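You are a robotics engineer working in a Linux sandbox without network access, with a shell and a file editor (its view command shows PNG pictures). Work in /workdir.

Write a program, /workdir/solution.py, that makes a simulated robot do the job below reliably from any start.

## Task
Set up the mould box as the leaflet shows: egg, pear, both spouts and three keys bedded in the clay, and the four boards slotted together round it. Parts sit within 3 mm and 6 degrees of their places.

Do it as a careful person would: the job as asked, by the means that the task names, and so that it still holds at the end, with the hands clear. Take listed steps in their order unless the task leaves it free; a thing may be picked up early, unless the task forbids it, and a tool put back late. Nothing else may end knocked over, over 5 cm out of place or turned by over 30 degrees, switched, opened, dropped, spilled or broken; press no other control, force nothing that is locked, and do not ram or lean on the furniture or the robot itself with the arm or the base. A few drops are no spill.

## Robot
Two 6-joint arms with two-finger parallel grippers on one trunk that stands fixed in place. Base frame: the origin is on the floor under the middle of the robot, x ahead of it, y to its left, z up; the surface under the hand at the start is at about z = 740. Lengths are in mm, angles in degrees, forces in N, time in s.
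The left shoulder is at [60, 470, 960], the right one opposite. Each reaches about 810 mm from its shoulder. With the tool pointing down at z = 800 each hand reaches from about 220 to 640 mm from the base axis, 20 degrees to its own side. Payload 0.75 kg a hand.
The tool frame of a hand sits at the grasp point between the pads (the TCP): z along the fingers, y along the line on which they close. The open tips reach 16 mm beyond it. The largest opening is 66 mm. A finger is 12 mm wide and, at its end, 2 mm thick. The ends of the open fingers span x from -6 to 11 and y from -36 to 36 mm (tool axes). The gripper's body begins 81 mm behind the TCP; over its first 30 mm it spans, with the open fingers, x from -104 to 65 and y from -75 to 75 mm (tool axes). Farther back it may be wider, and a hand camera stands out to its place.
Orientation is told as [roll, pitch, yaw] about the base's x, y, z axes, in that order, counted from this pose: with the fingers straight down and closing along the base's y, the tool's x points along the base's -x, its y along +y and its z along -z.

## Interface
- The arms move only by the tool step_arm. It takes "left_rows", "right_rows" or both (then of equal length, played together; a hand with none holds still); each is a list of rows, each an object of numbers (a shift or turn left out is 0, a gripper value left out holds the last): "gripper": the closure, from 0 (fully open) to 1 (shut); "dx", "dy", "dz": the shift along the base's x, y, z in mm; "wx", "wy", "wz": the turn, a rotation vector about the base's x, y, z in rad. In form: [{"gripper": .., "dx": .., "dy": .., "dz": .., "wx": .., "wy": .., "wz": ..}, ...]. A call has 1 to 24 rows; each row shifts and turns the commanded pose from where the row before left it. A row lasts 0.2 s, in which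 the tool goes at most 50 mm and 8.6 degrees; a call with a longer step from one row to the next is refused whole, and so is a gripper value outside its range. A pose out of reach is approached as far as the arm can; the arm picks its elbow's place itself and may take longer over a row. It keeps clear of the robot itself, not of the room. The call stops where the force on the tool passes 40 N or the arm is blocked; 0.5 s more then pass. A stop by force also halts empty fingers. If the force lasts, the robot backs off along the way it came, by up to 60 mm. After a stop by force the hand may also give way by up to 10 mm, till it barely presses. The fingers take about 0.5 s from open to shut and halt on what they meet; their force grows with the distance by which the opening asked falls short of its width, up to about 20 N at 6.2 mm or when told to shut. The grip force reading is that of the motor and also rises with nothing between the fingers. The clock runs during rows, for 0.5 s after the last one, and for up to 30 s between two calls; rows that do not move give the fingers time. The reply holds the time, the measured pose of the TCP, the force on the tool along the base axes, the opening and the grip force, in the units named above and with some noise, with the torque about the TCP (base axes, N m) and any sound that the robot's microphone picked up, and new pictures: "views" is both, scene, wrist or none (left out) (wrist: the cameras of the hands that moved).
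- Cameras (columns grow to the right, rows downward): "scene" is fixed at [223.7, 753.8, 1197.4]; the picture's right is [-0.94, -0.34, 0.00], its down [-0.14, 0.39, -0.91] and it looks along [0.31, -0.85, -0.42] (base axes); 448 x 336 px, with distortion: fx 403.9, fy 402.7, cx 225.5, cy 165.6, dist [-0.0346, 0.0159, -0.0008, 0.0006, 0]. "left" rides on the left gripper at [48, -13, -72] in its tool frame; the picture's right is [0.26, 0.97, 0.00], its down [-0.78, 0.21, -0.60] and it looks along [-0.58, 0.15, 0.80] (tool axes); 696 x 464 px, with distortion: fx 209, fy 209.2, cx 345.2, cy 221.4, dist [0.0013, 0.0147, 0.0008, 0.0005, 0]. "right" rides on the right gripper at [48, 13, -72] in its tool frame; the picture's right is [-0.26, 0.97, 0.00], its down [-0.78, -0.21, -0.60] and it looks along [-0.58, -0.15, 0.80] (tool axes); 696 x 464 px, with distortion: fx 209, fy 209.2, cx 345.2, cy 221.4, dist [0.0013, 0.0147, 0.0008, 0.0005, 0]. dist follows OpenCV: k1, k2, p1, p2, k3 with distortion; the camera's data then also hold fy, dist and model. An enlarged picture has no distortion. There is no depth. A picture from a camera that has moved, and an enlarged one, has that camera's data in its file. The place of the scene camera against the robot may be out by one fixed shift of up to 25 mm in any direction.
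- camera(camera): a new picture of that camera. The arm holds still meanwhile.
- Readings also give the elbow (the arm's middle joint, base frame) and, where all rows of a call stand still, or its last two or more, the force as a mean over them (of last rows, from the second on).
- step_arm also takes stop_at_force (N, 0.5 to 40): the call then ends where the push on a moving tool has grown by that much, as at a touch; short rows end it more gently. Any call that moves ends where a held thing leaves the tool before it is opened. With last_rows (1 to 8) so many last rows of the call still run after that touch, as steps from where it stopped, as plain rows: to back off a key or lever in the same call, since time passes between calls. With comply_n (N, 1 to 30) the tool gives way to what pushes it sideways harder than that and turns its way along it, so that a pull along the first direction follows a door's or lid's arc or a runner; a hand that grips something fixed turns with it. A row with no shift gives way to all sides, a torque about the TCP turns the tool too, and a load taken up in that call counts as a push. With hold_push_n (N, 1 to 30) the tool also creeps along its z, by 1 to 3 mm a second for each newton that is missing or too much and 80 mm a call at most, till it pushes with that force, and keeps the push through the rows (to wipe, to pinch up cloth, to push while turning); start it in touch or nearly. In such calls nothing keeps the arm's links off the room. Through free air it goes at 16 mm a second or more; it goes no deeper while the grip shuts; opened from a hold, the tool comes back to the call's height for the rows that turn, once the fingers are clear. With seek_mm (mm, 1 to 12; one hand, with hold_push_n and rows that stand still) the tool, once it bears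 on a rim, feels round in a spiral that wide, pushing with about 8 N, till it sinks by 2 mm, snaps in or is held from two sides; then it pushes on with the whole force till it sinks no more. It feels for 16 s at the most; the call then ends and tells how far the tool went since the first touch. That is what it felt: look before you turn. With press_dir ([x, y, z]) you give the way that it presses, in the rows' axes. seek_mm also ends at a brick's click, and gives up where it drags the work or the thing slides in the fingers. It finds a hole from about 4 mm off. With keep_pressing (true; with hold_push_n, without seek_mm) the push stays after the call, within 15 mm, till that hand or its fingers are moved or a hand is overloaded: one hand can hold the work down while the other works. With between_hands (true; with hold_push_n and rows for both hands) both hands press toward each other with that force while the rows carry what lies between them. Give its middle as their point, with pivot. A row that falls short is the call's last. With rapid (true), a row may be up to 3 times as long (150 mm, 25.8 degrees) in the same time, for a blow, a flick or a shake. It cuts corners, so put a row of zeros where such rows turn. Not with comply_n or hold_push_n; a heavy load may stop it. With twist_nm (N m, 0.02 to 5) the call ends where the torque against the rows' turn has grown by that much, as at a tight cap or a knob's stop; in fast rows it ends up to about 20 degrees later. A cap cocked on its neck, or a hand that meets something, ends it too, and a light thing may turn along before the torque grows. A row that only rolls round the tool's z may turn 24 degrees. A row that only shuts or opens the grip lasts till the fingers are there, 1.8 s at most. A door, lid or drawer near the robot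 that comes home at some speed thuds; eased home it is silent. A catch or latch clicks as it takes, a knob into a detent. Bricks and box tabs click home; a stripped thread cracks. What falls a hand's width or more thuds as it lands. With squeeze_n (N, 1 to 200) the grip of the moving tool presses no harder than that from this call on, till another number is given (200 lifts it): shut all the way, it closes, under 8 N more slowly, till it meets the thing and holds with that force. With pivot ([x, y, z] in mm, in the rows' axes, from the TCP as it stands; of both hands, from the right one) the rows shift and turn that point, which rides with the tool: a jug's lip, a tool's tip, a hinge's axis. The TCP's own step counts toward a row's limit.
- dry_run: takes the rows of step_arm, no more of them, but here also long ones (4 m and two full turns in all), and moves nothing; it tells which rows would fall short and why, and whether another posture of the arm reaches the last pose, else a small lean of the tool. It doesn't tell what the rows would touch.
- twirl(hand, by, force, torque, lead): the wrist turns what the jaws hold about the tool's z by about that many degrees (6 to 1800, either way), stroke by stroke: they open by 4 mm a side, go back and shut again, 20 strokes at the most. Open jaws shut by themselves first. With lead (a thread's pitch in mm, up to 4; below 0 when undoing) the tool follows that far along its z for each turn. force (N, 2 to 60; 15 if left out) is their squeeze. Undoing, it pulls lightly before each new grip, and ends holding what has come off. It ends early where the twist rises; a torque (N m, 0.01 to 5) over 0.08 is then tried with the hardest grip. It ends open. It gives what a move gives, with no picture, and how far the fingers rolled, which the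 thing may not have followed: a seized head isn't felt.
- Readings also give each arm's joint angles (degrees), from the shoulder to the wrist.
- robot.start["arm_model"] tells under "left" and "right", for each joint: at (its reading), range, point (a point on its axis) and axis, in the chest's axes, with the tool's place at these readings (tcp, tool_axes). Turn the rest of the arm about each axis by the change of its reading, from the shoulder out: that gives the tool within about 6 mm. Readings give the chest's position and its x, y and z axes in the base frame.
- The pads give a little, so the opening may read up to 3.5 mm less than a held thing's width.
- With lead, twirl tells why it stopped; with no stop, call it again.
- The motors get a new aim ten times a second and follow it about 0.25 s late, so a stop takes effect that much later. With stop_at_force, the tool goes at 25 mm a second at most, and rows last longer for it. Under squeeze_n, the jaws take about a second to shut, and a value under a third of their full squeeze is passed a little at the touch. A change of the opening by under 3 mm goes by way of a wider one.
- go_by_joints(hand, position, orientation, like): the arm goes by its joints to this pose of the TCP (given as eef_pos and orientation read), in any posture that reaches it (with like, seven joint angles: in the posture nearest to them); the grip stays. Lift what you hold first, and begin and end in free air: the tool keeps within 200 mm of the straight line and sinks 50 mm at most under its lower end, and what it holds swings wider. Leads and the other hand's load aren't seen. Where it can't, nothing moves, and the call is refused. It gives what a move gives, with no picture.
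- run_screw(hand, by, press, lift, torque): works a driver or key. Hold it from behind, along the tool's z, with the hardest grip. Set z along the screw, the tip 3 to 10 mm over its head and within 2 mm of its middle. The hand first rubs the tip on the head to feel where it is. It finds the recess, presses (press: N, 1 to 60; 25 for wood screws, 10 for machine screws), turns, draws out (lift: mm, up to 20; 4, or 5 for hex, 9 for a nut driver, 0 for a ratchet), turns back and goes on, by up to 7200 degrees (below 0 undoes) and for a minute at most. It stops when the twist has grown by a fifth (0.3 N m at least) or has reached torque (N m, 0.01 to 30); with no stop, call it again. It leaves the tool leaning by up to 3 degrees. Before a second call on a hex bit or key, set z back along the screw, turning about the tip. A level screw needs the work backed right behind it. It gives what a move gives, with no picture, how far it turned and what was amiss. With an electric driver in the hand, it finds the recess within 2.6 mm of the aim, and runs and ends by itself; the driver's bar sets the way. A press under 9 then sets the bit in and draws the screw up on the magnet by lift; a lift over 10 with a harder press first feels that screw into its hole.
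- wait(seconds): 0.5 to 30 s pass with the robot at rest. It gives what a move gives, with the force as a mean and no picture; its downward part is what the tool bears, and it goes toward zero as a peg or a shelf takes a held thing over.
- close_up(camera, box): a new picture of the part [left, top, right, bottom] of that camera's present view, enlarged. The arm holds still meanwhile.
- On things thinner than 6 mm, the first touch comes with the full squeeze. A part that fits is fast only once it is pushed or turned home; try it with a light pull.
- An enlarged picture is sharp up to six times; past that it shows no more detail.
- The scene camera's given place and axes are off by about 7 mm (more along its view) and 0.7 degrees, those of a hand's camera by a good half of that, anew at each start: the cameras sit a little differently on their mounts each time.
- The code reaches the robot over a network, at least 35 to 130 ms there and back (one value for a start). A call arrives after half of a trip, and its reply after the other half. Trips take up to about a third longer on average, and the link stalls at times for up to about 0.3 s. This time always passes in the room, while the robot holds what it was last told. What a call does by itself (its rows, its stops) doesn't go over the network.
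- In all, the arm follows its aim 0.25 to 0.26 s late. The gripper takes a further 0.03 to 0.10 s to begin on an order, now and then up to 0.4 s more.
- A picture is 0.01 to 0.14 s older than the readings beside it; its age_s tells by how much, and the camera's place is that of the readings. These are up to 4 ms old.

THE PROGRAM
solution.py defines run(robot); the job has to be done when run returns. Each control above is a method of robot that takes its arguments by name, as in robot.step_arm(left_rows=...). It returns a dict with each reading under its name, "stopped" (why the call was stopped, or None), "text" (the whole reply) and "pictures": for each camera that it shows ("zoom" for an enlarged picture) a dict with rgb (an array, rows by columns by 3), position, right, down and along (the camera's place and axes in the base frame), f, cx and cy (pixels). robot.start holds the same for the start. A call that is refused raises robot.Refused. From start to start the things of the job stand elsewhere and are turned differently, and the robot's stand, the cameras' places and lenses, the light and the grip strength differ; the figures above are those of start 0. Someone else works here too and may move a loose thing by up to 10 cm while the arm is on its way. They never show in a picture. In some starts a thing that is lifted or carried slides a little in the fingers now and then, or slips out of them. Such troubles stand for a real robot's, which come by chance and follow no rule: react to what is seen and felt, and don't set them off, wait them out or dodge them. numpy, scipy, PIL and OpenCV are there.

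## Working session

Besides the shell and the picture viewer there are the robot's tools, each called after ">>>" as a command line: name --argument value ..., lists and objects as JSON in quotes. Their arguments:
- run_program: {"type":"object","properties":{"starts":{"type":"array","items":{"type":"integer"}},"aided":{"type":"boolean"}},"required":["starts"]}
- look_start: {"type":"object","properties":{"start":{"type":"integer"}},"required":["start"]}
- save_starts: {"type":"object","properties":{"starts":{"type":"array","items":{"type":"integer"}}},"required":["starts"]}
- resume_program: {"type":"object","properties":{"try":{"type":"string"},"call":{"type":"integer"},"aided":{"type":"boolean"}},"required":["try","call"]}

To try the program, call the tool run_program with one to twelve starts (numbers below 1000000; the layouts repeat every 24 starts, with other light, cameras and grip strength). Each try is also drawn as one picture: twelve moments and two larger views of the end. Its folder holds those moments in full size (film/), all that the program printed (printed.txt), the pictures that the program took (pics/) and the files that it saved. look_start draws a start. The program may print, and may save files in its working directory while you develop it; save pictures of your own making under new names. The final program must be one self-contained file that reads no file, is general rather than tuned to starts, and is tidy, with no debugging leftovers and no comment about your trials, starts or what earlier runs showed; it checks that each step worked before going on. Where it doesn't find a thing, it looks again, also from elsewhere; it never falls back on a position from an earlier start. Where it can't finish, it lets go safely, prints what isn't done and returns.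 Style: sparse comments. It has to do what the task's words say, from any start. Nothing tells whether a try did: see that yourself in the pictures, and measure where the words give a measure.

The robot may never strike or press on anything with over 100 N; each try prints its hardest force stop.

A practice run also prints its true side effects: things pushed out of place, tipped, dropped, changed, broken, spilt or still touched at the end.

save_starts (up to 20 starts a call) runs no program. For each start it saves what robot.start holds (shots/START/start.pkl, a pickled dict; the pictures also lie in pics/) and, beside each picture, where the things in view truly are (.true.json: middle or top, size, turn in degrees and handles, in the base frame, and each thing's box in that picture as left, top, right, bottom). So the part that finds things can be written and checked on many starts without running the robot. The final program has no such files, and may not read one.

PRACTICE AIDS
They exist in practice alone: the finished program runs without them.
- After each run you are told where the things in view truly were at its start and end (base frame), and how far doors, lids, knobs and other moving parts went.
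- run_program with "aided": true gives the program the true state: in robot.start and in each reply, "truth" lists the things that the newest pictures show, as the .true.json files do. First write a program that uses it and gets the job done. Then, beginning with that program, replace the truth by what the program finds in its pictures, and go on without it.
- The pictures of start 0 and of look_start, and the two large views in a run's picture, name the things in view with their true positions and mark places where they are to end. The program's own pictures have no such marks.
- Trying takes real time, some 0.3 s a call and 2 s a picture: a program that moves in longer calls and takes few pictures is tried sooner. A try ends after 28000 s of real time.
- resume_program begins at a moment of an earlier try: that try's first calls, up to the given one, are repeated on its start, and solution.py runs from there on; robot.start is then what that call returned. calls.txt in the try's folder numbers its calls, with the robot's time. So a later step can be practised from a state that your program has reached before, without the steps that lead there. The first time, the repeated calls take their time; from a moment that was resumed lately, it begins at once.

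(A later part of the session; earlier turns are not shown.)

```bash
cd /workdir; ls; ls dev; wc -l dev/*.py; cat dev/p1_math.py dev/p2a_colour.py
```

```text
dev
grid.py
pics
runs
shots
solution.py
start0
tab.py
v
an_fine.py
base0.py
cal.py
clay_med.npy
expA.py
exp_cal.py
exp_grip.py
exp_rep.py
exp_survey.py
gripview.py
kin0.py
lay.py
lib.py
mfits.pkl
mfits2.pkl
mfits3.pkl
p1_math.py
p2_shapes.py
p2a_colour.py
p3_fit.py
p4_things.py
pfits.pkl
plot.py
plotlay.py
t_board.py
t_bundle.py
t_col.py
t_col2.py
t_finger.py
t_kin.py
t_kin2.py
t_mould.py
t_mould2.py
t_parts.py
t_prof.py
    6 dev/an_fine.py
   58 dev/base0.py
    3 dev/cal.py
   39 dev/expA.py
   78 dev/exp_cal.py
   20 dev/exp_grip.py
   18 dev/exp_rep.py
   36 dev/exp_survey.py
   22 dev/gripview.py
   26 dev/kin0.py
    6 dev/lay.py
   29 dev/lib.py
  135 dev/p1_math.py
  121 dev/p2_shapes.py
   37 dev/p2a_colour.py
  161 dev/p3_fit.py
   68 dev/p4_things.py
   20 dev/plot.py
   18 dev/plotlay.py
   37 dev/t_board.py
   39 dev/t_bundle.py
   20 dev/t_col.py
   38 dev/t_col2.py
   36 dev/t_finger.py
   39 dev/t_kin.py
    3 dev/t_kin2.py
   23 dev/t_mould.py
   10 dev/t_mould2.py
   27 dev/t_parts.py
   19 dev/t_prof.py
 1192 total
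import functools
import itertools

import cv2
import numpy as np
from scipy.optimize import least_squares
from scipy.spatial import ConvexHull
from scipy.spatial.transform import Rotation

DEG = np.pi / 180
X, Y, Z = np.eye(3)
HANDS = ("left", "right")
TABLE = 740.0


class Trouble(Exception):
    """A step did not work."""


# ---------------------------------------------------------------- geometry

def norm(v):
    return np.linalg.norm(v, axis=-1)


def unit(v):
    v = np.asarray(v, float)
    return v / np.maximum(norm(v), 1e-12)[..., None]


def rot(vector):
    return cv2.Rodrigues(np.asarray(vector, float))[0]


def rotvec(R):
    return Rotation.from_matrix(R[:3, :3]).as_rotvec()


def frame(p=(0, 0, 0), R=np.eye(3)):
    T = np.eye(4)
    T[:3, :3], T[:3, 3] = R, p
    return T


def flat(x, y, yaw, z=TABLE):
    return frame((x, y, z), rot(Z * yaw))


def inv(T):
    return frame(-T[:3, :3].T @ T[:3, 3], T[:3, :3].T)


def apply(T, points):
    return np.asarray(points, float) @ T[:3, :3].T + T[:3, 3]


def nudge(six):
    return frame(six[:3], rot(six[3:]))


def as_six(T):
    return np.r_[T[:3, 3], rotvec(T)]


def shifted(T, by):
    return frame(T[:3, 3] + by, T[:3, :3])


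def heading(v):
    return np.arctan2(v[1], v[0])


def angle(a, b):
    return np.arccos(np.clip(unit(a) @ unit(b), -1, 1))


def wrap(a, period=2 * np.pi):
    return (a + period / 2) % period - period / 2


def turn_onto(a, b):
    return rot(unit(np.cross(a, b)) * angle(a, b))


def blend(A, B, t):
    turn = rotvec(B[:3, :3] @ A[:3, :3].T)
    return frame(A[:3, 3] + t * (B[:3, 3] - A[:3, 3]), rot(turn * t) @ A[:3, :3])


def hand_axes(yaw, lean=0.0, toward=0.0):
    """Tool axes: fingers down at this yaw, then tipped by lean toward a heading."""
    tip = rot(lean * np.array([np.sin(toward), -np.cos(toward), 0]))
    return tip @ rot(Z * yaw) @ np.diag([-1.0, 1, -1])


# -------------------------------------------------------------- kinematics

SHOULDER = {"left": np.array([60.0, 470, 960]), "right": np.array([60.0, -470, 960])}
UPPER_ARM = np.array([60.0, 0, 300])
FOREARM, HAND = 300.0, 199.5
JOINT_LOW = np.array([-170, -100, 5, -170, -100, -170]) * DEG
JOINT_HIGH = np.array([170, 68.5, 170, 170, 122, 170]) * DEG


def forward(hand, q):
    """The tool's frame, and each joint's axis and a point on it."""
    R, axes, points, p = np.eye(3), [], [], SHOULDER[hand]
    links = (0 * Z, UPPER_ARM, FOREARM * Z, 0 * Z, 0 * Z, HAND * Z)
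    for value, axis, link in zip(q, (Z, Y, Y, Z, Y, Z), links):
        axes.append(R @ axis)
        points.append(p)
        R = R @ rot(axis * value)
        p = p + R @ link
    return frame(p, R), np.array(axes), np.array(points)


def inverse(hand, T):
    """Joints (elbow up) for one frame or a stack, and the wrist's distance from the shoulder."""
    R = T[..., :3, :3]
    w = T[..., :3, 3] - HAND * R[..., 2] - SHOULDER[hand]
    span, upper, crank = norm(w), norm(UPPER_ARM), np.arctan2(UPPER_ARM[0], UPPER_ARM[2])
    q0 = np.arctan2(w[..., 1], w[..., 0])
    q1 = np.arctan2(norm(w[..., :2]), w[..., 2]) - crank - np.arccos(
        np.clip((upper**2 + span**2 - FOREARM**2) / (2 * upper * span), -1, 1))
    q2 = crank + np.arccos(np.clip((span**2 - upper**2 - FOREARM**2) / (2 * upper * FOREARM), -1, 1))
    c0, s0, c, s = np.cos(q0), np.sin(q0), np.cos(q1 + q2), np.sin(q1 + q2)
    fore = np.stack([np.stack(row, -1) for row in ((c0 * c, s0 * c, -s), (-s0, c0, 0 * s), (c0 * s, s0 * s, c))], -2)
    M = fore @ R
    return np.stack([q0, q1, q2, np.arctan2(M[..., 1, 2], M[..., 0, 2]), np.arccos(np.clip(M[..., 2, 2], -1, 1)),
                     np.arctan2(M[..., 2, 1], -M[..., 2, 0])], -1), span


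def jacobian(hand, q, point):
    _, axes, points = forward(hand, q)
    return np.vstack([np.cross(axes, point - points).T, axes.T])


# ------------------------------------------------------------------ colours

# For warmth, greenness and brightness: from, to, and how softly the range ends.
COLOURS = {
    "clay": ((0.36, 0.85, 0.1), (-0.3, -0.02, 0.05), (30, 999, 12)),
    "wood": ((0.27, 0.72, 0.08), (0.02, 0.28, 0.05), (35, 999, 12)),
    "slate": ((-0.09, 0.09, 0.06), (-0.12, 0.07, 0.06), (45, 999, 15)),
    "white": ((-0.13, 0.17, 0.06), (-0.08, 0.15, 0.06), (85, 999, 20)),
    "red": ((0.6, 9, 0.15), (-9, -0.42, 0.08), (35, 999, 12)),
    "yellow": ((0.88, 9, 0.12), (0.32, 9, 0.08), (45, 999, 15)),
    "green": ((-0.18, 0.2, 0.1), (0.54, 9, 0.07), (22, 999, 10)),
    "table": ((-0.08, 0.1, 0.06), (0.22, 0.43, 0.05), (35, 999, 12)),
    "black": ((-0.2, 0.25, 0.1), (-0.2, 0.14, 0.08), (0, 85, 25)),
}
MATERIALS = list(COLOURS)


def tones(rgb):
    """Warmth and greenness, which shade and exposure hardly change, and brightness."""
    r, g, b = np.moveaxis(np.log(np.maximum(rgb, 0) + 8) + 0.2 * (rgb / 255)**4, -1, 0)
    return np.stack([r - b, 2 * g - r - b, rgb.max(-1)], -1)


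def colour_cast(rgb):
    """A camera's cast, from the green table top in its picture."""
    found = tones(cv2.blur(np.float32(rgb), (5, 5))[::3, ::3].reshape(-1, 3))
    table = found[(found[:, 1] > 0.22) & (found[:, 1] < 0.5) & (abs(found[:, 0]) < 0.3) & (found[:, 2] > 70)]
    if len(table) < 300:
        return np.zeros(3)
    return np.array([np.median(table[:, 0]), 0.7 * (np.percentile(table[:, 1], 70) - 0.36), 0])


def likeness(found, material):
    low, high, soft = np.float32(COLOURS[material]).T
    return (1 + ((np.maximum(np.maximum(low - found, found - high), 0) / soft)**2).sum(-1))**-1.5
```

```bash
cd /workdir; cat dev/p2_shapes.py dev/p3_fit.py
```

```text
# ------------------------------------------------------------------ shapes

BORDER, CREASE, RIM = range(3)


def corners(x, y, z):
    return np.array(list(itertools.product(x, y, z)), float)


def hull(points):
    """Outward planes of a convex piece."""
    planes = ConvexHull(points).equations
    return planes[np.unique(np.round(planes, 3) + 0.0, axis=0, return_index=True)[1]]


def depth_outside(planes, points):
    return (points @ planes[:, :3].T + planes[:, 3]).max(-1)


def along_line(a, b, spacing):
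    count = max(1, int(round(norm(b - a) / spacing)))
    return a + np.outer((np.arange(count) + 0.5) / count, b - a)


class Faceted:
    """A body known by its straight edges and the convex pieces that it is made of."""

    def __init__(self):
        self.rows, self.pieces, self.tips = [], [], []

    def edge(self, a, b, face, other, material, spacing=4.0, rim=False):
        a, b = np.array(a, float), np.array(b, float)
        for p in along_line(a, b, spacing):
            self.rows.append(np.r_[p, unit(b - a), face, other, MATERIALS.index(material), rim, spacing])

    def piece(self, points):
        self.pieces.append(hull(points))
        self.tips += list(points)

    def prism(self, polygon, axes, low, high, material, spacing=4.0, skip=lambda p: False):
        """Edges of an anticlockwise polygon, drawn out along the third of the axes."""
        u, v, w = axes
        ring = [a * u + b * v for a, b in polygon]
        sides = [unit(np.cross(b - a, np.cross(u, v))) for a, b in zip(ring, ring[1:] + ring[:1])]
        for i, (a, b) in enumerate(zip(ring, ring[1:] + ring[:1])):
            for level, cap in ((low, -w), (high, w)):
                if not skip((a + b) / 2 + level * w):
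                    self.edge(a + level * w, b + level * w, cap, sides[i], material, spacing)
            if angle(sides[i - 1], sides[i]) > 20 * DEG:
                self.edge(a + low * w, a + high * w, sides[i - 1], sides[i], material, spacing)

    def convex(self, points, material, spacing=4.0):
        self.piece(points)
        planes = self.pieces[-1]
        on = abs(points @ planes[:, :3].T + planes[:, 3]) < 0.02
        for i, j in itertools.combinations(range(len(planes)), 2):
            ends = points[on[:, i] & on[:, j]]
            if len(ends) == 2:
                self.edge(*ends, planes[i, :3], planes[j, :3], material, spacing)

    def hollow(self, path, level, material, spacing=3.0):
        """The rim of a hollow in a top face, running anticlockwise."""
        path = [np.r_[p, level] for p in path]
        for a, b in zip(path, path[1:]):
            self.edge(a, b, Z, unit(np.cross(Z, b - a)), material, spacing, rim=True)

    def edges(self):
        return np.array(self.rows)

    def outline(self, eye):
        e = self.edges
        points, view = e[:, :3], unit(e[:, :3] - eye)
        first, second = -(view * e[:, 6:9]).sum(1), -(view * e[:, 9:12]).sum(1)
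        rim, across = e[:, 13] > 0, np.cross(e[:, 3:6], view)
        outward = np.where(rim[:, None], -e[:, 9:12], e[:, 6:9] + e[:, 9:12])
        kind = np.where(rim, RIM, np.where(np.minimum(first, second) > 0.04, CREASE, BORDER))
        keep = (np.where(rim, first, np.maximum(first, second)) > 0.1) & (norm(across) > 0.25)
        normals = unit(across) * np.sign((across * outward).sum(1))[:, None]
        return points[keep], normals[keep], e[keep, 12].astype(int), kind[keep], (e[:, 14] * norm(across))[keep]


class Turned:
    """A body of revolution about z, from its profile of (z, radius) corners."""

    def __init__(self, profile, material, cuts=()):
        self.profile, self.material = np.array(profile, float), MATERIALS.index(material)
        steps = np.diff(self.profile, axis=0)
        slopes = np.arctan2(-steps[:, 1], steps[:, 0])
        path = []
        for i, slope in enumerate(slopes):
            path += [(*p, slope) for p in along_line(self.profile[i], self.profile[i + 1], 2.0)]
            if i + 1 < len(slopes) and slopes[i + 1] > slope + 0.3:
                path += [(*self.profile[i + 1], s) for s in np.linspace(slope, slopes[i + 1], 6)]
        z, r, slope = np.array(path).T[:, :, None]
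        turn = np.linspace(0, 2 * np.pi, 41)
        self.points = np.stack([r * np.cos(turn), r * np.sin(turn), z + 0 * turn], -1)
        self.normals = np.stack([np.cos(slope) * np.cos(turn), np.cos(slope) * np.sin(turn), np.sin(slope) + 0 * turn], -1)
        ring = np.arange(12) * np.pi / 6
        rings = np.array([(r * np.cos(t), r * np.sin(t), z) for z, r in self.profile for t in ring])
        bounds = [-99, *cuts, 99]
        self.pieces = [hull(rings[(rings[:, 2] >= a) & (rings[:, 2] <= b)]) for a, b in zip(bounds, bounds[1:])]
        self.tips = rings

    def radius(self, z):
        return np.interp(z, *self.profile.T)

    def outline(self, eye):
        facing = (unit(self.points - eye) * self.normals).sum(-1)
        both = np.concatenate([self.points, self.normals], -1)
        found = []
        for a, b in ((np.s_[:-1, :-1], np.s_[1:, :-1]), (np.s_[:, :-1], np.s_[:, 1:])):
            crossing = facing[a] * facing[b] < 0
            t = (facing[a][crossing] / (facing[a] - facing[b])[crossing])[:, None]
            found.append(both[a][crossing] * (1 - t) + both[b][crossing] * t)
        found = np.concatenate(found)
        points, normals = found[:, :3], unit(found[:, 3:])
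        crowd = (norm(points[:, None] - points) < 3).sum(1)
        return points, normals, np.full(len(points), self.material), np.full(len(points), BORDER), 6.0 / crowd


# ---------------------------------------------------------- picture fitting

class Picture:
    """An undistorted picture, with its camera's frame in the room."""

    def __init__(self, data, pose, cast):
        rgb = np.ascontiguousarray(data["rgb"], np.uint8)
        self.focal = np.array([data["f"], data.get("fy", data["f"])], float)
        self.centre = np.array([data["cx"], data["cy"]], float)
        if data.get("dist") is not None:
            K = np.array([[self.focal[0], 0, self.centre[0]], [0, self.focal[1], self.centre[1]], [0, 0, 1]])
            maps = cv2.initUndistortRectifyMap(K, np.array(data["dist"], float), None, K, rgb.shape[1::-1], cv2.CV_32FC1)
            rgb = cv2.remap(rgb, *maps, cv2.INTER_CUBIC, borderMode=cv2.BORDER_REPLICATE)
        self.rgb, self.pose, self.size = rgb.astype(np.float32), pose, np.array(rgb.shape[1::-1])
        self.cast, self.blurred = cast, {}

    @property
    def eye(self):
        return self.pose[:3, 3]

    def project(self, points):
        p = apply(inv(self.pose), points)
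        return p[..., :2] / np.maximum(p[..., 2:], 1e-3) * self.focal + self.centre

    def rays(self, pixels):
        xy = (np.asarray(pixels, float) - self.centre) / self.focal
        return unit(np.concatenate([xy, np.ones_like(xy[..., :1])], -1)) @ self.pose[:3, :3].T

    def on_level(self, pixels, z):
        rays = self.rays(pixels)
        return self.eye + rays * ((z - self.eye[2]) / np.minimum(rays[..., 2], -1e-3))[..., None]

    def inside(self, pixels, margin=2):
        return ((pixels >= margin) & (pixels < self.size - margin)).all(-1)

    def colours(self, pixels, blur=0.7):
        blur = round(blur * 2) / 2 if blur > 1 else 0.7
        if blur not in self.blurred:
            self.blurred[blur] = cv2.GaussianBlur(self.rgb, (0, 0), blur)
        pixels = np.clip(pixels, -1e4, 1e4).astype(np.float32)
        grid = pixels if pixels.ndim == 3 else pixels[:, None]
        found = cv2.remap(self.blurred[blur], grid, None, cv2.INTER_LINEAR, borderMode=cv2.BORDER_REPLICATE)
        return found.reshape(pixels.shape[:-1] + (3,))

    def likeness(self, pixels, material):
        return likeness(tones(self.colours(pixels)) - self.cast, material)

    def tones(self):
        return tones(cv2.GaussianBlur(self.rgb, (0, 0), 1.0)) - self.cast


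def hidden(eye, points, bodies, grow=0.0):
    """Which points lie behind one of these (shape, pose) bodies."""
    covered = np.zeros(len(points), bool)
    for shape, pose in bodies:
        back = inv(pose)
        start, rays = apply(back, eye), (points - eye) @ back[:3, :3].T
        for planes in shape.pieces:
            gap = -(planes[:, :3] @ start + planes[:, 3] - grow)
            rate = rays @ planes[:, :3].T
            t = gap / np.where(abs(rate) < 1e-9, 1e-9, rate)
            enter, leave = np.where(rate < 0, t, 0).max(1), np.where(rate >= 0, t, 1).min(1)
            covered |= enter < leave
    return covered


class Edges:
    """A body's visible outline points, each with the picture's best edges across it."""

    SPAN, KEEP = 16, 4

    def __init__(self, picture, shape, pose, reach, blockers):
        points, normals, material, kind, length = shape.outline(apply(inv(pose), picture.eye))
        points, normals = apply(pose, points), normals @ pose[:3, :3].T
        pixels = picture.project(points)
        keep = picture.inside(pixels, 4) & (apply(inv(picture.pose), points)[:, 2] > 15)
        keep &= ~hidden(picture.eye, points, [(shape, pose)], -0.35)
        keep &= ~hidden(picture.eye, points - 1.2 * unit(points - picture.eye), blockers, 0.4)
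        self.points, self.normals, self.length = points[keep], normals[keep], length[keep]
        self.material, self.kind, self.count = material[keep], kind[keep], int(keep.sum())
        if self.count >= 6:
            self.search(picture, reach)

    def search(self, picture, reach):
        self.pixel = 0.5 / norm(picture.project(self.points + 0.5 * self.normals) - picture.project(self.points))
        self.step = np.maximum(self.pixel * 0.8, reach / (self.SPAN - 4))
        offsets = np.arange(-self.SPAN, self.SPAN + 1) * self.step[:, None]
        line = self.points[:, None] + offsets[..., None] * self.normals[:, None]
        side = np.cross(self.normals, unit(self.points - picture.eye))[:, None] * self.step[:, None, None]
        blur = 0.45 * float(np.median(self.step / self.pixel))
        colours = sum(picture.colours(picture.project(line + k * side), blur) for k in (-1, 0, 1)) / 3
        match, found = np.zeros(colours.shape[:2]), tones(colours) - picture.cast
        level = colours[:, 1:-1].mean(-1)
        rise = np.hypot(norm(colours[:, 2:] - colours[:, :-2]) / (level + 50),
                        0.6 * norm(found[:, 2:, :2] - found[:, :-2, :2]) * level / (level + 20))
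        for index in np.unique(self.material):
            match[self.material == index] = likeness(found[self.material == index], MATERIALS[index])
        before, here, after = rise[:, 1:-3], rise[:, 2:-2], rise[:, 3:-1]
        inner, outer = match[:, :-6], match[:, 6:]
        darker = colours[:, :-6].sum(-1) < colours[:, 6:].sum(-1)
        kind = self.kind[:, None]
        border = inner / (inner + 0.1) * (1 - 0.85 * outer / np.maximum(inner, outer))
        fitting = np.where(kind == BORDER, border,
                           np.where(kind == CREASE, 0.6 * np.sqrt(inner * outer), outer * np.where(darker, 1, 0.3)))
        score = here**2 / (here**2 + 0.06**2) * fitting * ((here > before) & (here >= after))
        score *= picture.inside(picture.project(line[:, 3:-3]))
        where = offsets[:, 3:-3] + self.step[:, None] * np.clip(
            0.5 * (before - after) / np.minimum(before - 2 * here + after, -1e-6), -0.5, 0.5)
        best = np.argsort(-score, 1)[:, :self.KEEP]
        self.score, self.offset = np.take_along_axis(score, best, 1), np.take_along_axis(where, best, 1)


class Fit:
    """A body's pose fitted to the edges in pictures.

    The guess is taken as right within sigma (three shifts, three turns) in the frame `about`."""

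    def __init__(self, pictures, shape, guess, sigma, reach, blockers=(), about=None):
        about = guess if about is None else about
        sigma = np.array(sigma, float)
        self.pose, self.support, self.seen, self.shift = guess, 0.0, 0.0, np.zeros(6)
        self.covariance = np.diag(sigma**2)
        first = True
        for reach in [reach * 0.4**k for k in range(5) if reach * 0.4**k > 2] + [1.5]:
            found = [e for e in (Edges(p, shape, self.pose, reach, blockers) for p in pictures) if e.count >= 6]
            if not found:
                self.support = self.seen = 0.0
                return
            self.solve(found, about @ nudge(self.shift), sigma, reach, first)
            self.pose, first = about @ nudge(self.shift) @ inv(about) @ guess, False

    def solve(self, found, about, sigma, reach, first):
        points, normals, length, pixel, score, offset = (np.concatenate([getattr(e, name) for e in found])
                                                         for name in ("points", "normals", "length", "pixel", "score", "offset"))
        normals = normals @ about[:3, :3]
        J = np.c_[normals, np.cross(apply(inv(about), points), normals)]
        floor = np.hypot(0.7 * pixel, 0.2)
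        weight = np.minimum(length / np.maximum(6 * pixel, 3), 1)
        steps = np.zeros((1, 6))
        if first and reach > 4:
            steps = np.r_[steps, np.random.default_rng(0).normal(size=(23, 6)) * sigma]
            steps /= np.maximum(1, abs(steps @ J.T).mean(1) / (0.4 * reach))[:, None]
        for width in np.r_[np.geomspace(0.35, 0.07, 8), 0.07, 0.07] * reach:
            width = np.maximum(width, floor)
            miss = offset - (steps @ J.T)[..., None]
            near = score * np.exp(-0.5 * (miss / width[:, None])**2)
            total = near.sum(-1)
            trust = weight / width**2 / (total + 0.05)
            H = np.einsum("sn,ni,nj->sij", trust * total, J, J, optimize=True) + np.diag(sigma**-2)
            pull = (trust * (near * miss).sum(-1)) @ J - (steps + self.shift) / sigma**2
            steps = steps + np.linalg.solve(H, pull[..., None])[..., 0]
        merit = np.log(total + 0.1) @ weight - 0.5 * (((steps + self.shift) / sigma)**2).sum(1)
        best = merit.argmax()
        self.shift, self.covariance = self.shift + steps[best], np.linalg.inv(H[best])
        good = ((abs(miss[best]) < 2 * floor[:, None]) * score).max(1)
        self.seen = length.sum()
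        self.support = np.minimum(good / 0.3, 1) @ length / self.seen
        self.detail = (points, good, np.take_along_axis(miss[best], near[best].argmax(1)[:, None], 1)[:, 0], found)
```

```bash
cd /workdir; cat dev/p4_things.py dev/lib.py dev/lay.py dev/t_finger.py dev/t_board.py dev/t_parts.py
```

```text
# ------------------------------------------------------- the things of the job

SLATE_TOP, BATTEN_TOP, CLAY_TOP = 18.0, 34.0, 46.0
CLAY_X, CLAY_Y = 68.0, 58.0
KEY_HOLES = ((54, -44), (-54, -44), (0, 44))
EGG_BED = ((30, 8), (24.3, 16.2), (18, 19.9), (10, 21), (2.5, 20.3), (-5, 18.9), (-12.5, 15.9), (-19, 10.9), (-24, 5))
PEAR_BED = ((30, 8), (25.3, 17.6), (18.5, 21.7), (10, 21.9), (2, 19.2), (-5.5, 15.2), (-13.5, 11.8), (-21.5, 10.4), (-28, 5.6))


def rectangle(x0, x1, y0, y1):
    return [(x0, y0), (x1, y0), (x1, y1), (x0, y1)]


def block(shape, x, y, z, material, spacing=4.0):
    shape.prism(rectangle(*x, *y), (X, Y, Z), *z, material, spacing)
    shape.piece(corners(x, y, z))


def mould_shape():
    """Origin on the table; the spouts' grooves open toward +y."""
    shape = Faceted()
    block(shape, (-110, 110), (-100, 100), (0, SLATE_TOP), "slate", 7)
    for y in ((68.5, 80.5), (-80.5, -68.5)):
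        block(shape, (-50, 50), y, (SLATE_TOP, BATTEN_TOP), "wood")
    plan = [(-CLAY_X, -CLAY_Y), (CLAY_X, -CLAY_Y)] + [(x, CLAY_Y) for x in (CLAY_X, 44, 16, -16, -44, -CLAY_X)]
    shape.prism(plan, (X, Y, Z), SLATE_TOP, CLAY_TOP, "clay", skip=lambda p: p[2] > 40 and abs(abs(p[0]) - 30) < 1)
    shape.piece(corners((-CLAY_X, CLAY_X), (-CLAY_Y, CLAY_Y), (SLATE_TOP, CLAY_TOP)))
    for x, bed in ((-30, EGG_BED), (30, PEAR_BED)):
        side = [(CLAY_Y, 14), *bed]
        shape.hollow([(x - r, y) for y, r in side] + [(x + r, y) for y, r in side[::-1]], CLAY_TOP, "clay")
    for x, y in KEY_HOLES:
        shape.hollow([(x + 6.1 * np.cos(t), y + 6.1 * np.sin(t)) for t in np.linspace(0, 2 * np.pi, 15)], CLAY_TOP, "clay")
    return shape


MOULD = mould_shape()

# Small parts turn about z, which runs to the blunt end, the spout's wide end or the key's dome.
PARTS = {
    "egg": Turned([(-26, 0), (-25.8, 4), (-21.9, 9.9), (-15.5, 14.9), (-8, 17.7), (-0.5, 19.3), (7, 19.9), (14.8, 18.7),
                   (21.1, 15.1), (26, 7), (26, 0)], "white"),
    "pear": Turned([(-28, 0), (-27.8, 4.6), (-22.4, 9.2), (-14.5, 10.6), (-9, 12.3), (-5, 14.8), (1, 18.2), (9, 20.9),
                    (17.4, 20.5), (21, 18.9), (24.1, 16.4), (28, 7), (28, 0)], "green", cuts=(-14.5, -9, -5)),
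    "spout": Turned([(-13.5, 0), (-13.5, 7.1), (13.5, 13), (13.5, 0)], "yellow"),
    "key": Turned([(-13, 0), (-13, 4.2), (-11.6, 5.5), (-3.01, 5.5), (-3, 9.5), (4, 9.4), (8, 8), (11.2, 5), (12.8, 1.5), (13, 0)],
                  "red", cuts=(-3.01,)),
}
THICK, HIGH = 9.0, 80.0


def board_shape(half, slot, up, material, gap=5.25, ease=2.0):
    """Origin in the middle, x along it and z up."""
    shape = Faceted()
    notch = [(gap + ease, 40), (gap, 40 - ease), (gap, 0), (-gap, 0), (-gap, 40 - ease), (-gap - ease, 40)]
    plan = [(-half, -40), (half, -40), (half, 40), *[(s * slot + x, z) for s in (1, -1) for x, z in notch], (-half, 40)]
    shape.prism([(up * x, up * z) for x, z in plan], (X, Z, Y), -THICK / 2, THICK / 2, material)
    for x, z in (((-half, half), (-40, 0)), ((gap - slot, slot - gap), (0, 40)),
                 ((slot + gap, half), (0, 40)), ((-half, -slot - gap), (0, 40))):
        shape.piece(corners(x, (-THICK / 2, THICK / 2), up * np.array(z)))
    return shape


BOARDS = {"long": board_shape(94, 73.25, 1, "white"), "short": board_shape(84, 63.25, -1, "wood")}
RACKED = [(kind, frame((0, y, 48))) for kind, y in (("long", -69), ("short", -23), ("long", 23), ("short", 69))]
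RACK = Faceted()
RACK.piece(corners((-40, 40), (-90, 90), (0, 28)))
import sys,pickle,os,time; sys.path+=['/workdir','/workdir/dev']
for _p in ('p1_math','p2a_colour','p2_shapes','p3_fit','p4_things'):
    exec(compile(open(f'/workdir/dev/{_p}.py').read(),_p,'exec'))
from grid import grid
from cal import *
np.set_printoptions(precision=2,suppress=True,linewidth=170)
def camT(p): return frame(p['position'],np.c_[p['right'],p['down'],p['along']])
def pic(p,cast=None):
    T=camT(p); u,_,v=np.linalg.svd(T[:3,:3]); T[:3,:3]=u@v
    return Picture(p,T,colour_cast(p['rgb']) if cast is None else cast)
def draw(P,fits,im=None,s=1):
    im=P.rgb[...,::-1].clip(0,255).astype('u1').copy() if im is None else im
    if s!=1: im=cv2.resize(im,None,fx=s,fy=s,interpolation=cv2.INTER_CUBIC)
    for f in fits:
        if not hasattr(f,'detail'): continue
        pts,good=f.detail[:2]
        for uv,g in zip(P.project(pts),good):
            cv2.circle(im,(int(((uv[0]+.5)*s-.5)*4),int(((uv[1]+.5)*s-.5)*4)),5,(255,60,0) if g>.2 else (0,0,255),-1,cv2.LINE_AA,2)
    return im
def rectify(P,T,z,ext,s):
    a,b=np.meshgrid(np.arange(ext[0],ext[1],1/s),np.arange(ext[3],ext[2],-1/s))
    uv=P.project(apply(T,np.stack([a,b,0*a+z],-1))).astype('f4')
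    return cv2.remap(P.rgb,uv,None,cv2.INTER_CUBIC),P.inside(uv)
import glob
def survey():
    out=[]
    for d in sorted(glob.glob('/workdir/runs/014_start*')):
        s=int(d.split('start')[1]); L=pickle.load(open(d+'/log.pkl','rb')); out+=[(s,)+e for e in L[1:]]
    return out
import json,numpy as np
def layout(i):
    seen={}
    for c in ('scene','left','right'):
        for t in json.load(open(f'/workdir/shots/{i}/pics/000_{c}.true.json'))['things']: seen[(t['name'],tuple(t['centre']))]=t
    return list(seen.values())
from lib import *
from scipy.spatial import cKDTree
def mk(t,g):
    xa,xb,xc,xd,th,T,i1,i0=t; s=Faceted(); 
    for k in (-1,1):
        s.convex(np.r_[corners((xa,xb),k*(g/2+i0+np.array([0,th])),[16]),corners((xc,xd),k*(g/2+np.array([i1,T])),[-14])],'black',1.9)
    s.rows=[r for r in s.rows if r[2]>-13.9]
    return s
V=[]
for s in (8,1,15):
    for e in load(s):
        if e[0]=='finger' and e[2]>30 or e[0]=='finger' and e[2]>10 and 'dist' not in e[4]:
            P=pic(e[4],np.zeros(3)); P.pose=inv(e[3])@P.pose; V.append(((s,e[1]),e[2],P,'dist' in e[4]))
keys=sorted({v[0] for v in V}); th=np.array([-2.,7,-14,19,1.5,13,1,0]); M={k:np.eye(4) for k in keys}
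for it in range(5):
    H=np.eye(8+36)*1e-4; G=np.zeros(44); sup=[]
    for ki,k in enumerate(keys):
        vs=[v for v in V if v[0]==k and not v[3]]
        if it<2:
            v=vs[0]; M[k]=max((Fit([v[2]],mk(th,v[1]),M[k]@frame(d),[4,4,4,.007,.007,.007],10) for d in ((0,0,0),(4,0,0),(-4,0,0))),key=lambda f:f.support).pose
        for v in vs:
            m=mk(th,v[1]); e=Edges(v[2],m,M[k],3 if it<3 else 1.5,()); p=apply(inv(M[k]),e.points); n=e.normals@M[k][:3,:3]
            w=e.score*np.exp(-.5*(e.offset/(1.5 if it<3 else .5))**2); j=w.argmax(1); r=e.offset[np.arange(len(j)),j]; w=w.max(1)*np.where(e.kind==BORDER,1,.5)*(1+3*(p[:,2]>12)); sup.append(np.median(abs(r)))
            dP=[]
            for a in range(8):
                m2=mk(th+1e-3*np.eye(8)[a],v[1]).edges[:,:3]; dP.append((m2[cKDTree(m2).query(p)[1]]-p)/1e-3)
            J=np.zeros((len(p),44)); J[:,:8]=np.einsum('ni,kni->nk',n,np.clip(dP,-1.01,1.01)); J[:,8+6*ki:14+6*ki]=np.c_[n,np.cross(p,n)]
            H+=J.T@(w[:,None]*J)/.09; G+=J.T@(w*r)/.09
        pr=1/np.r_[[3]*3,[.006]*3]**2*30; sl=np.s_[8+6*ki:14+6*ki]; H[sl,sl]+=np.diag(pr*[.03,.03,.03,1,1,1]); G[sl]-=pr*[.03,.03,.03,1,1,1]*as_six(M[k])
    d=np.linalg.solve(H,G); th+=d[:8]
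    for ki,k in enumerate(keys): M[k]=M[k]@nudge(d[8+6*ki:14+6*ki])
    print(th,np.mean(sup))
for k in keys:
    print(k,as_six(inv(M[k]))/[1,1,1,DEG,DEG,DEG],[ (round(v[1]),v[3],np.round(as_six(inv(M[k])@Fit([v[2]],mk(th,v[1]),M[k],[3,3,3,1e-4,1e-4,1e-4],3).pose)[:3],1).tolist()) for v in V if v[0]==k])
ims=[draw(v[2],[Fit([v[2]],mk(th,v[1]),M[v[0]],[.01,.01,.01,1e-4,1e-4,1e-4],1.5)]) for v in V if not v[3]]
grid(ims[:3]+ims[-3:],3,'v/a.png',.75)
from lib import *
def group(items):
    g=Faceted()
    for sh,T in items:
        e=sh.edges.copy(); e[:,:3]=apply(T,e[:,:3])
        for k in (3,6,9): e[:,k:k+3]=e[:,k:k+3]@T[:3,:3].T
        g.rows+=list(e)
        g.pieces+=[np.c_[p[:,:3]@T[:3,:3].T,p[:,3]-p[:,:3]@T[:3,:3].T@T[:3,3]] for p in sh.pieces]
    return g
FULL=group([(BOARDS[k],T) for k,T in RACKED]+[]); FULL.pieces+=RACK.pieces
ims=[]; acc={'long':[],'short':[]}
for e in survey():
    if e[1]!='rack': continue
    P=pic(e[5]); t=e[6]; R=flat(*t['centre'][:2],t['yaw']*DEG)
    f=max((Fit([P],FULL,R@frame(d),[12,12,12,.05,.05,.05],20,about=R@frame((0,0,70))) for d in [(0,0,0),(0,15,0),(0,-15,0),(15,0,0),(-15,0,0)]),key=lambda f:f.support)
    B=[(BOARDS[k],f.pose@T) for k,T in RACKED]; fs=[]
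    for i,(k,_) in enumerate(RACKED):
        bl=B[:i]+B[i+1:]+[(RACK,f.pose)]
        g=Fit([P],*B[i],[2,1,1,.03,.01,.01],4,bl); fs.append(g)
        eye=apply(inv(g.pose),P.eye)
        if g.support>.55 and abs(eye[1])>45:
            T=g.pose@frame((0,np.sign(eye[1])*4.5,0),np.c_[X,Z,-Y]); a,b=np.meshgrid(np.arange(-100,100,1/8),np.arange(44,-44,-1/8))
            im,ok=rectify(P,T,0,(-100,100,-44,44),8); pts=apply(T,np.stack([a,b,0*a],-1))[::8,::8]
            ok&=~np.kron(hidden(P.eye,pts.reshape(-1,3),bl,1).reshape(pts.shape[:2]),np.ones((8,8)))[:ok.shape[0],:ok.shape[1]].astype(bool)
            ok&=likeness(tones(im)-P.cast,'black')<.5
            acc[k].append((abs(eye[1])/norm(eye),np.where(ok[...,None],im,0).clip(0,255).astype('u1')))
    im=draw(P,fs); cv2.putText(im,'%.2f '%f.support+' '.join('%.2f'%g.support for g in fs),(5,30),0,1,(0,0,0),2); ims.append(im)
grid(ims[:9],3,'v/a.png',.75); print(len(ims),{k:len(v) for k,v in acc.items()})
out=[]
for k,v in acc.items():
    v.sort(key=lambda a:-a[0])
    for w,im in v[:2]:
        im=im[...,::-1].copy()
        for x in range(-100,100,10): cv2.line(im,((x+100)*8,0),((x+100)*8,704),(0,0,255),1); cv2.putText(im,str(x),((x+100)*8+2,12),0,.5,(255,0,0))
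        for z in range(-40,44,10): cv2.line(im,(0,(44-z)*8),(1600,(44-z)*8),(0,0,255),1)
        out.append(np.c_['1',im[:,:400],im[:,1200:]])
grid(out,2,'v/b.png')
from lib import *
# z runs from the tip (-) to the blunt end (+)
PRO={'clay egg':([(-26,0),(-25.6,4),(-22,9.9),(-15.5,14.9),(-8,17.9),(-.5,19.3),(7,20),(15,18.9),(21.3,15.2),(26,7),(26,0)],'white',17),
'clay pear':([(-28,0),(-27.6,4.6),(-22.5,9.4),(-14.5,10.8),(-6.5,14.2),(1,18.2),(9,20.9),(17.5,20.7),(24.3,16.6),(28,7),(28,0)],'green',20),
'pouring spout':([(-13.5,0),(-13.5,7.1),(13.5,13),(13.5,0)],'yellow',0),
'mould key':([(-13,0),(-13,5),(-4.01,5),(-4,9.5),(3.5,9.5),(7.1,8.8),(10.2,6.7),(12.3,3.6),(13,0)],'red',90)}
CUTS={'clay pear':(-14.5,-6.5),'mould key':(-4.01,)}
def axis_frame(c,head,up):
    return frame(c,rot(Z*head)@rot(Y*(np.pi/2-up)))
def guesses(name,c):
    up=PRO[name][2]*DEG
    if name=='mould key': return [axis_frame(c,0,up)]+[axis_frame(c,h,.3) for h in np.arange(8)*np.pi/4]
    return [axis_frame(c,h,up) for h in np.arange(12)*np.pi/6]
def blob(P,mat,c,r):
    m=(likeness(P.tones,mat)>.5).astype('u1')
    m=cv2.morphologyEx(m,cv2.MORPH_OPEN,np.ones((7,7)))
    n,lab,st,ce=cv2.connectedComponentsWithStats(m); uv=P.project(c)
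    k=1+np.argmin(norm(ce[1:]-uv)+1e3*(st[1:,4]<1500)); return ce[k]
if __name__=='__main__':
    S=[e for e in survey() if e[1]=='part']; S.sort(key=lambda e:e[6]['name']); ims=[]; out=[]
    for i,e in enumerate(S):
        P=pic(e[5]); n=e[6]['name']; sh=Turned(*PRO[n][:2],cuts=CUTS.get(n,())); c=np.array(e[6]['centre'])
        uv=blob(P,PRO[n][1],c,20); c=P.eye+P.rays(uv)*norm(c-P.eye)
        fs=[Fit([P],sh,g,[6,6,6,.25,.25,.01],7) for g in guesses(n,c)]; f=max(fs,key=lambda f:f.support)
        im=draw(P,[f]); u,v=uv.astype(int); im=cv2.copyMakeBorder(im,140,140,140,140,0)[v:v+280,u:u+280].copy(); cv2.putText(im,'%d %.2f %.0f'%(i,f.support,np.arcsin(f.pose[2,2])/DEG),(5,22),0,.7,(0,0,0),2); ims.append(im)
        out.append((n,e[5],f.pose,f.support,e[0]))
    pickle.dump(out,open('dev/pfits.pkl','wb')); grid(ims,7,'v/a.png',.85)
```

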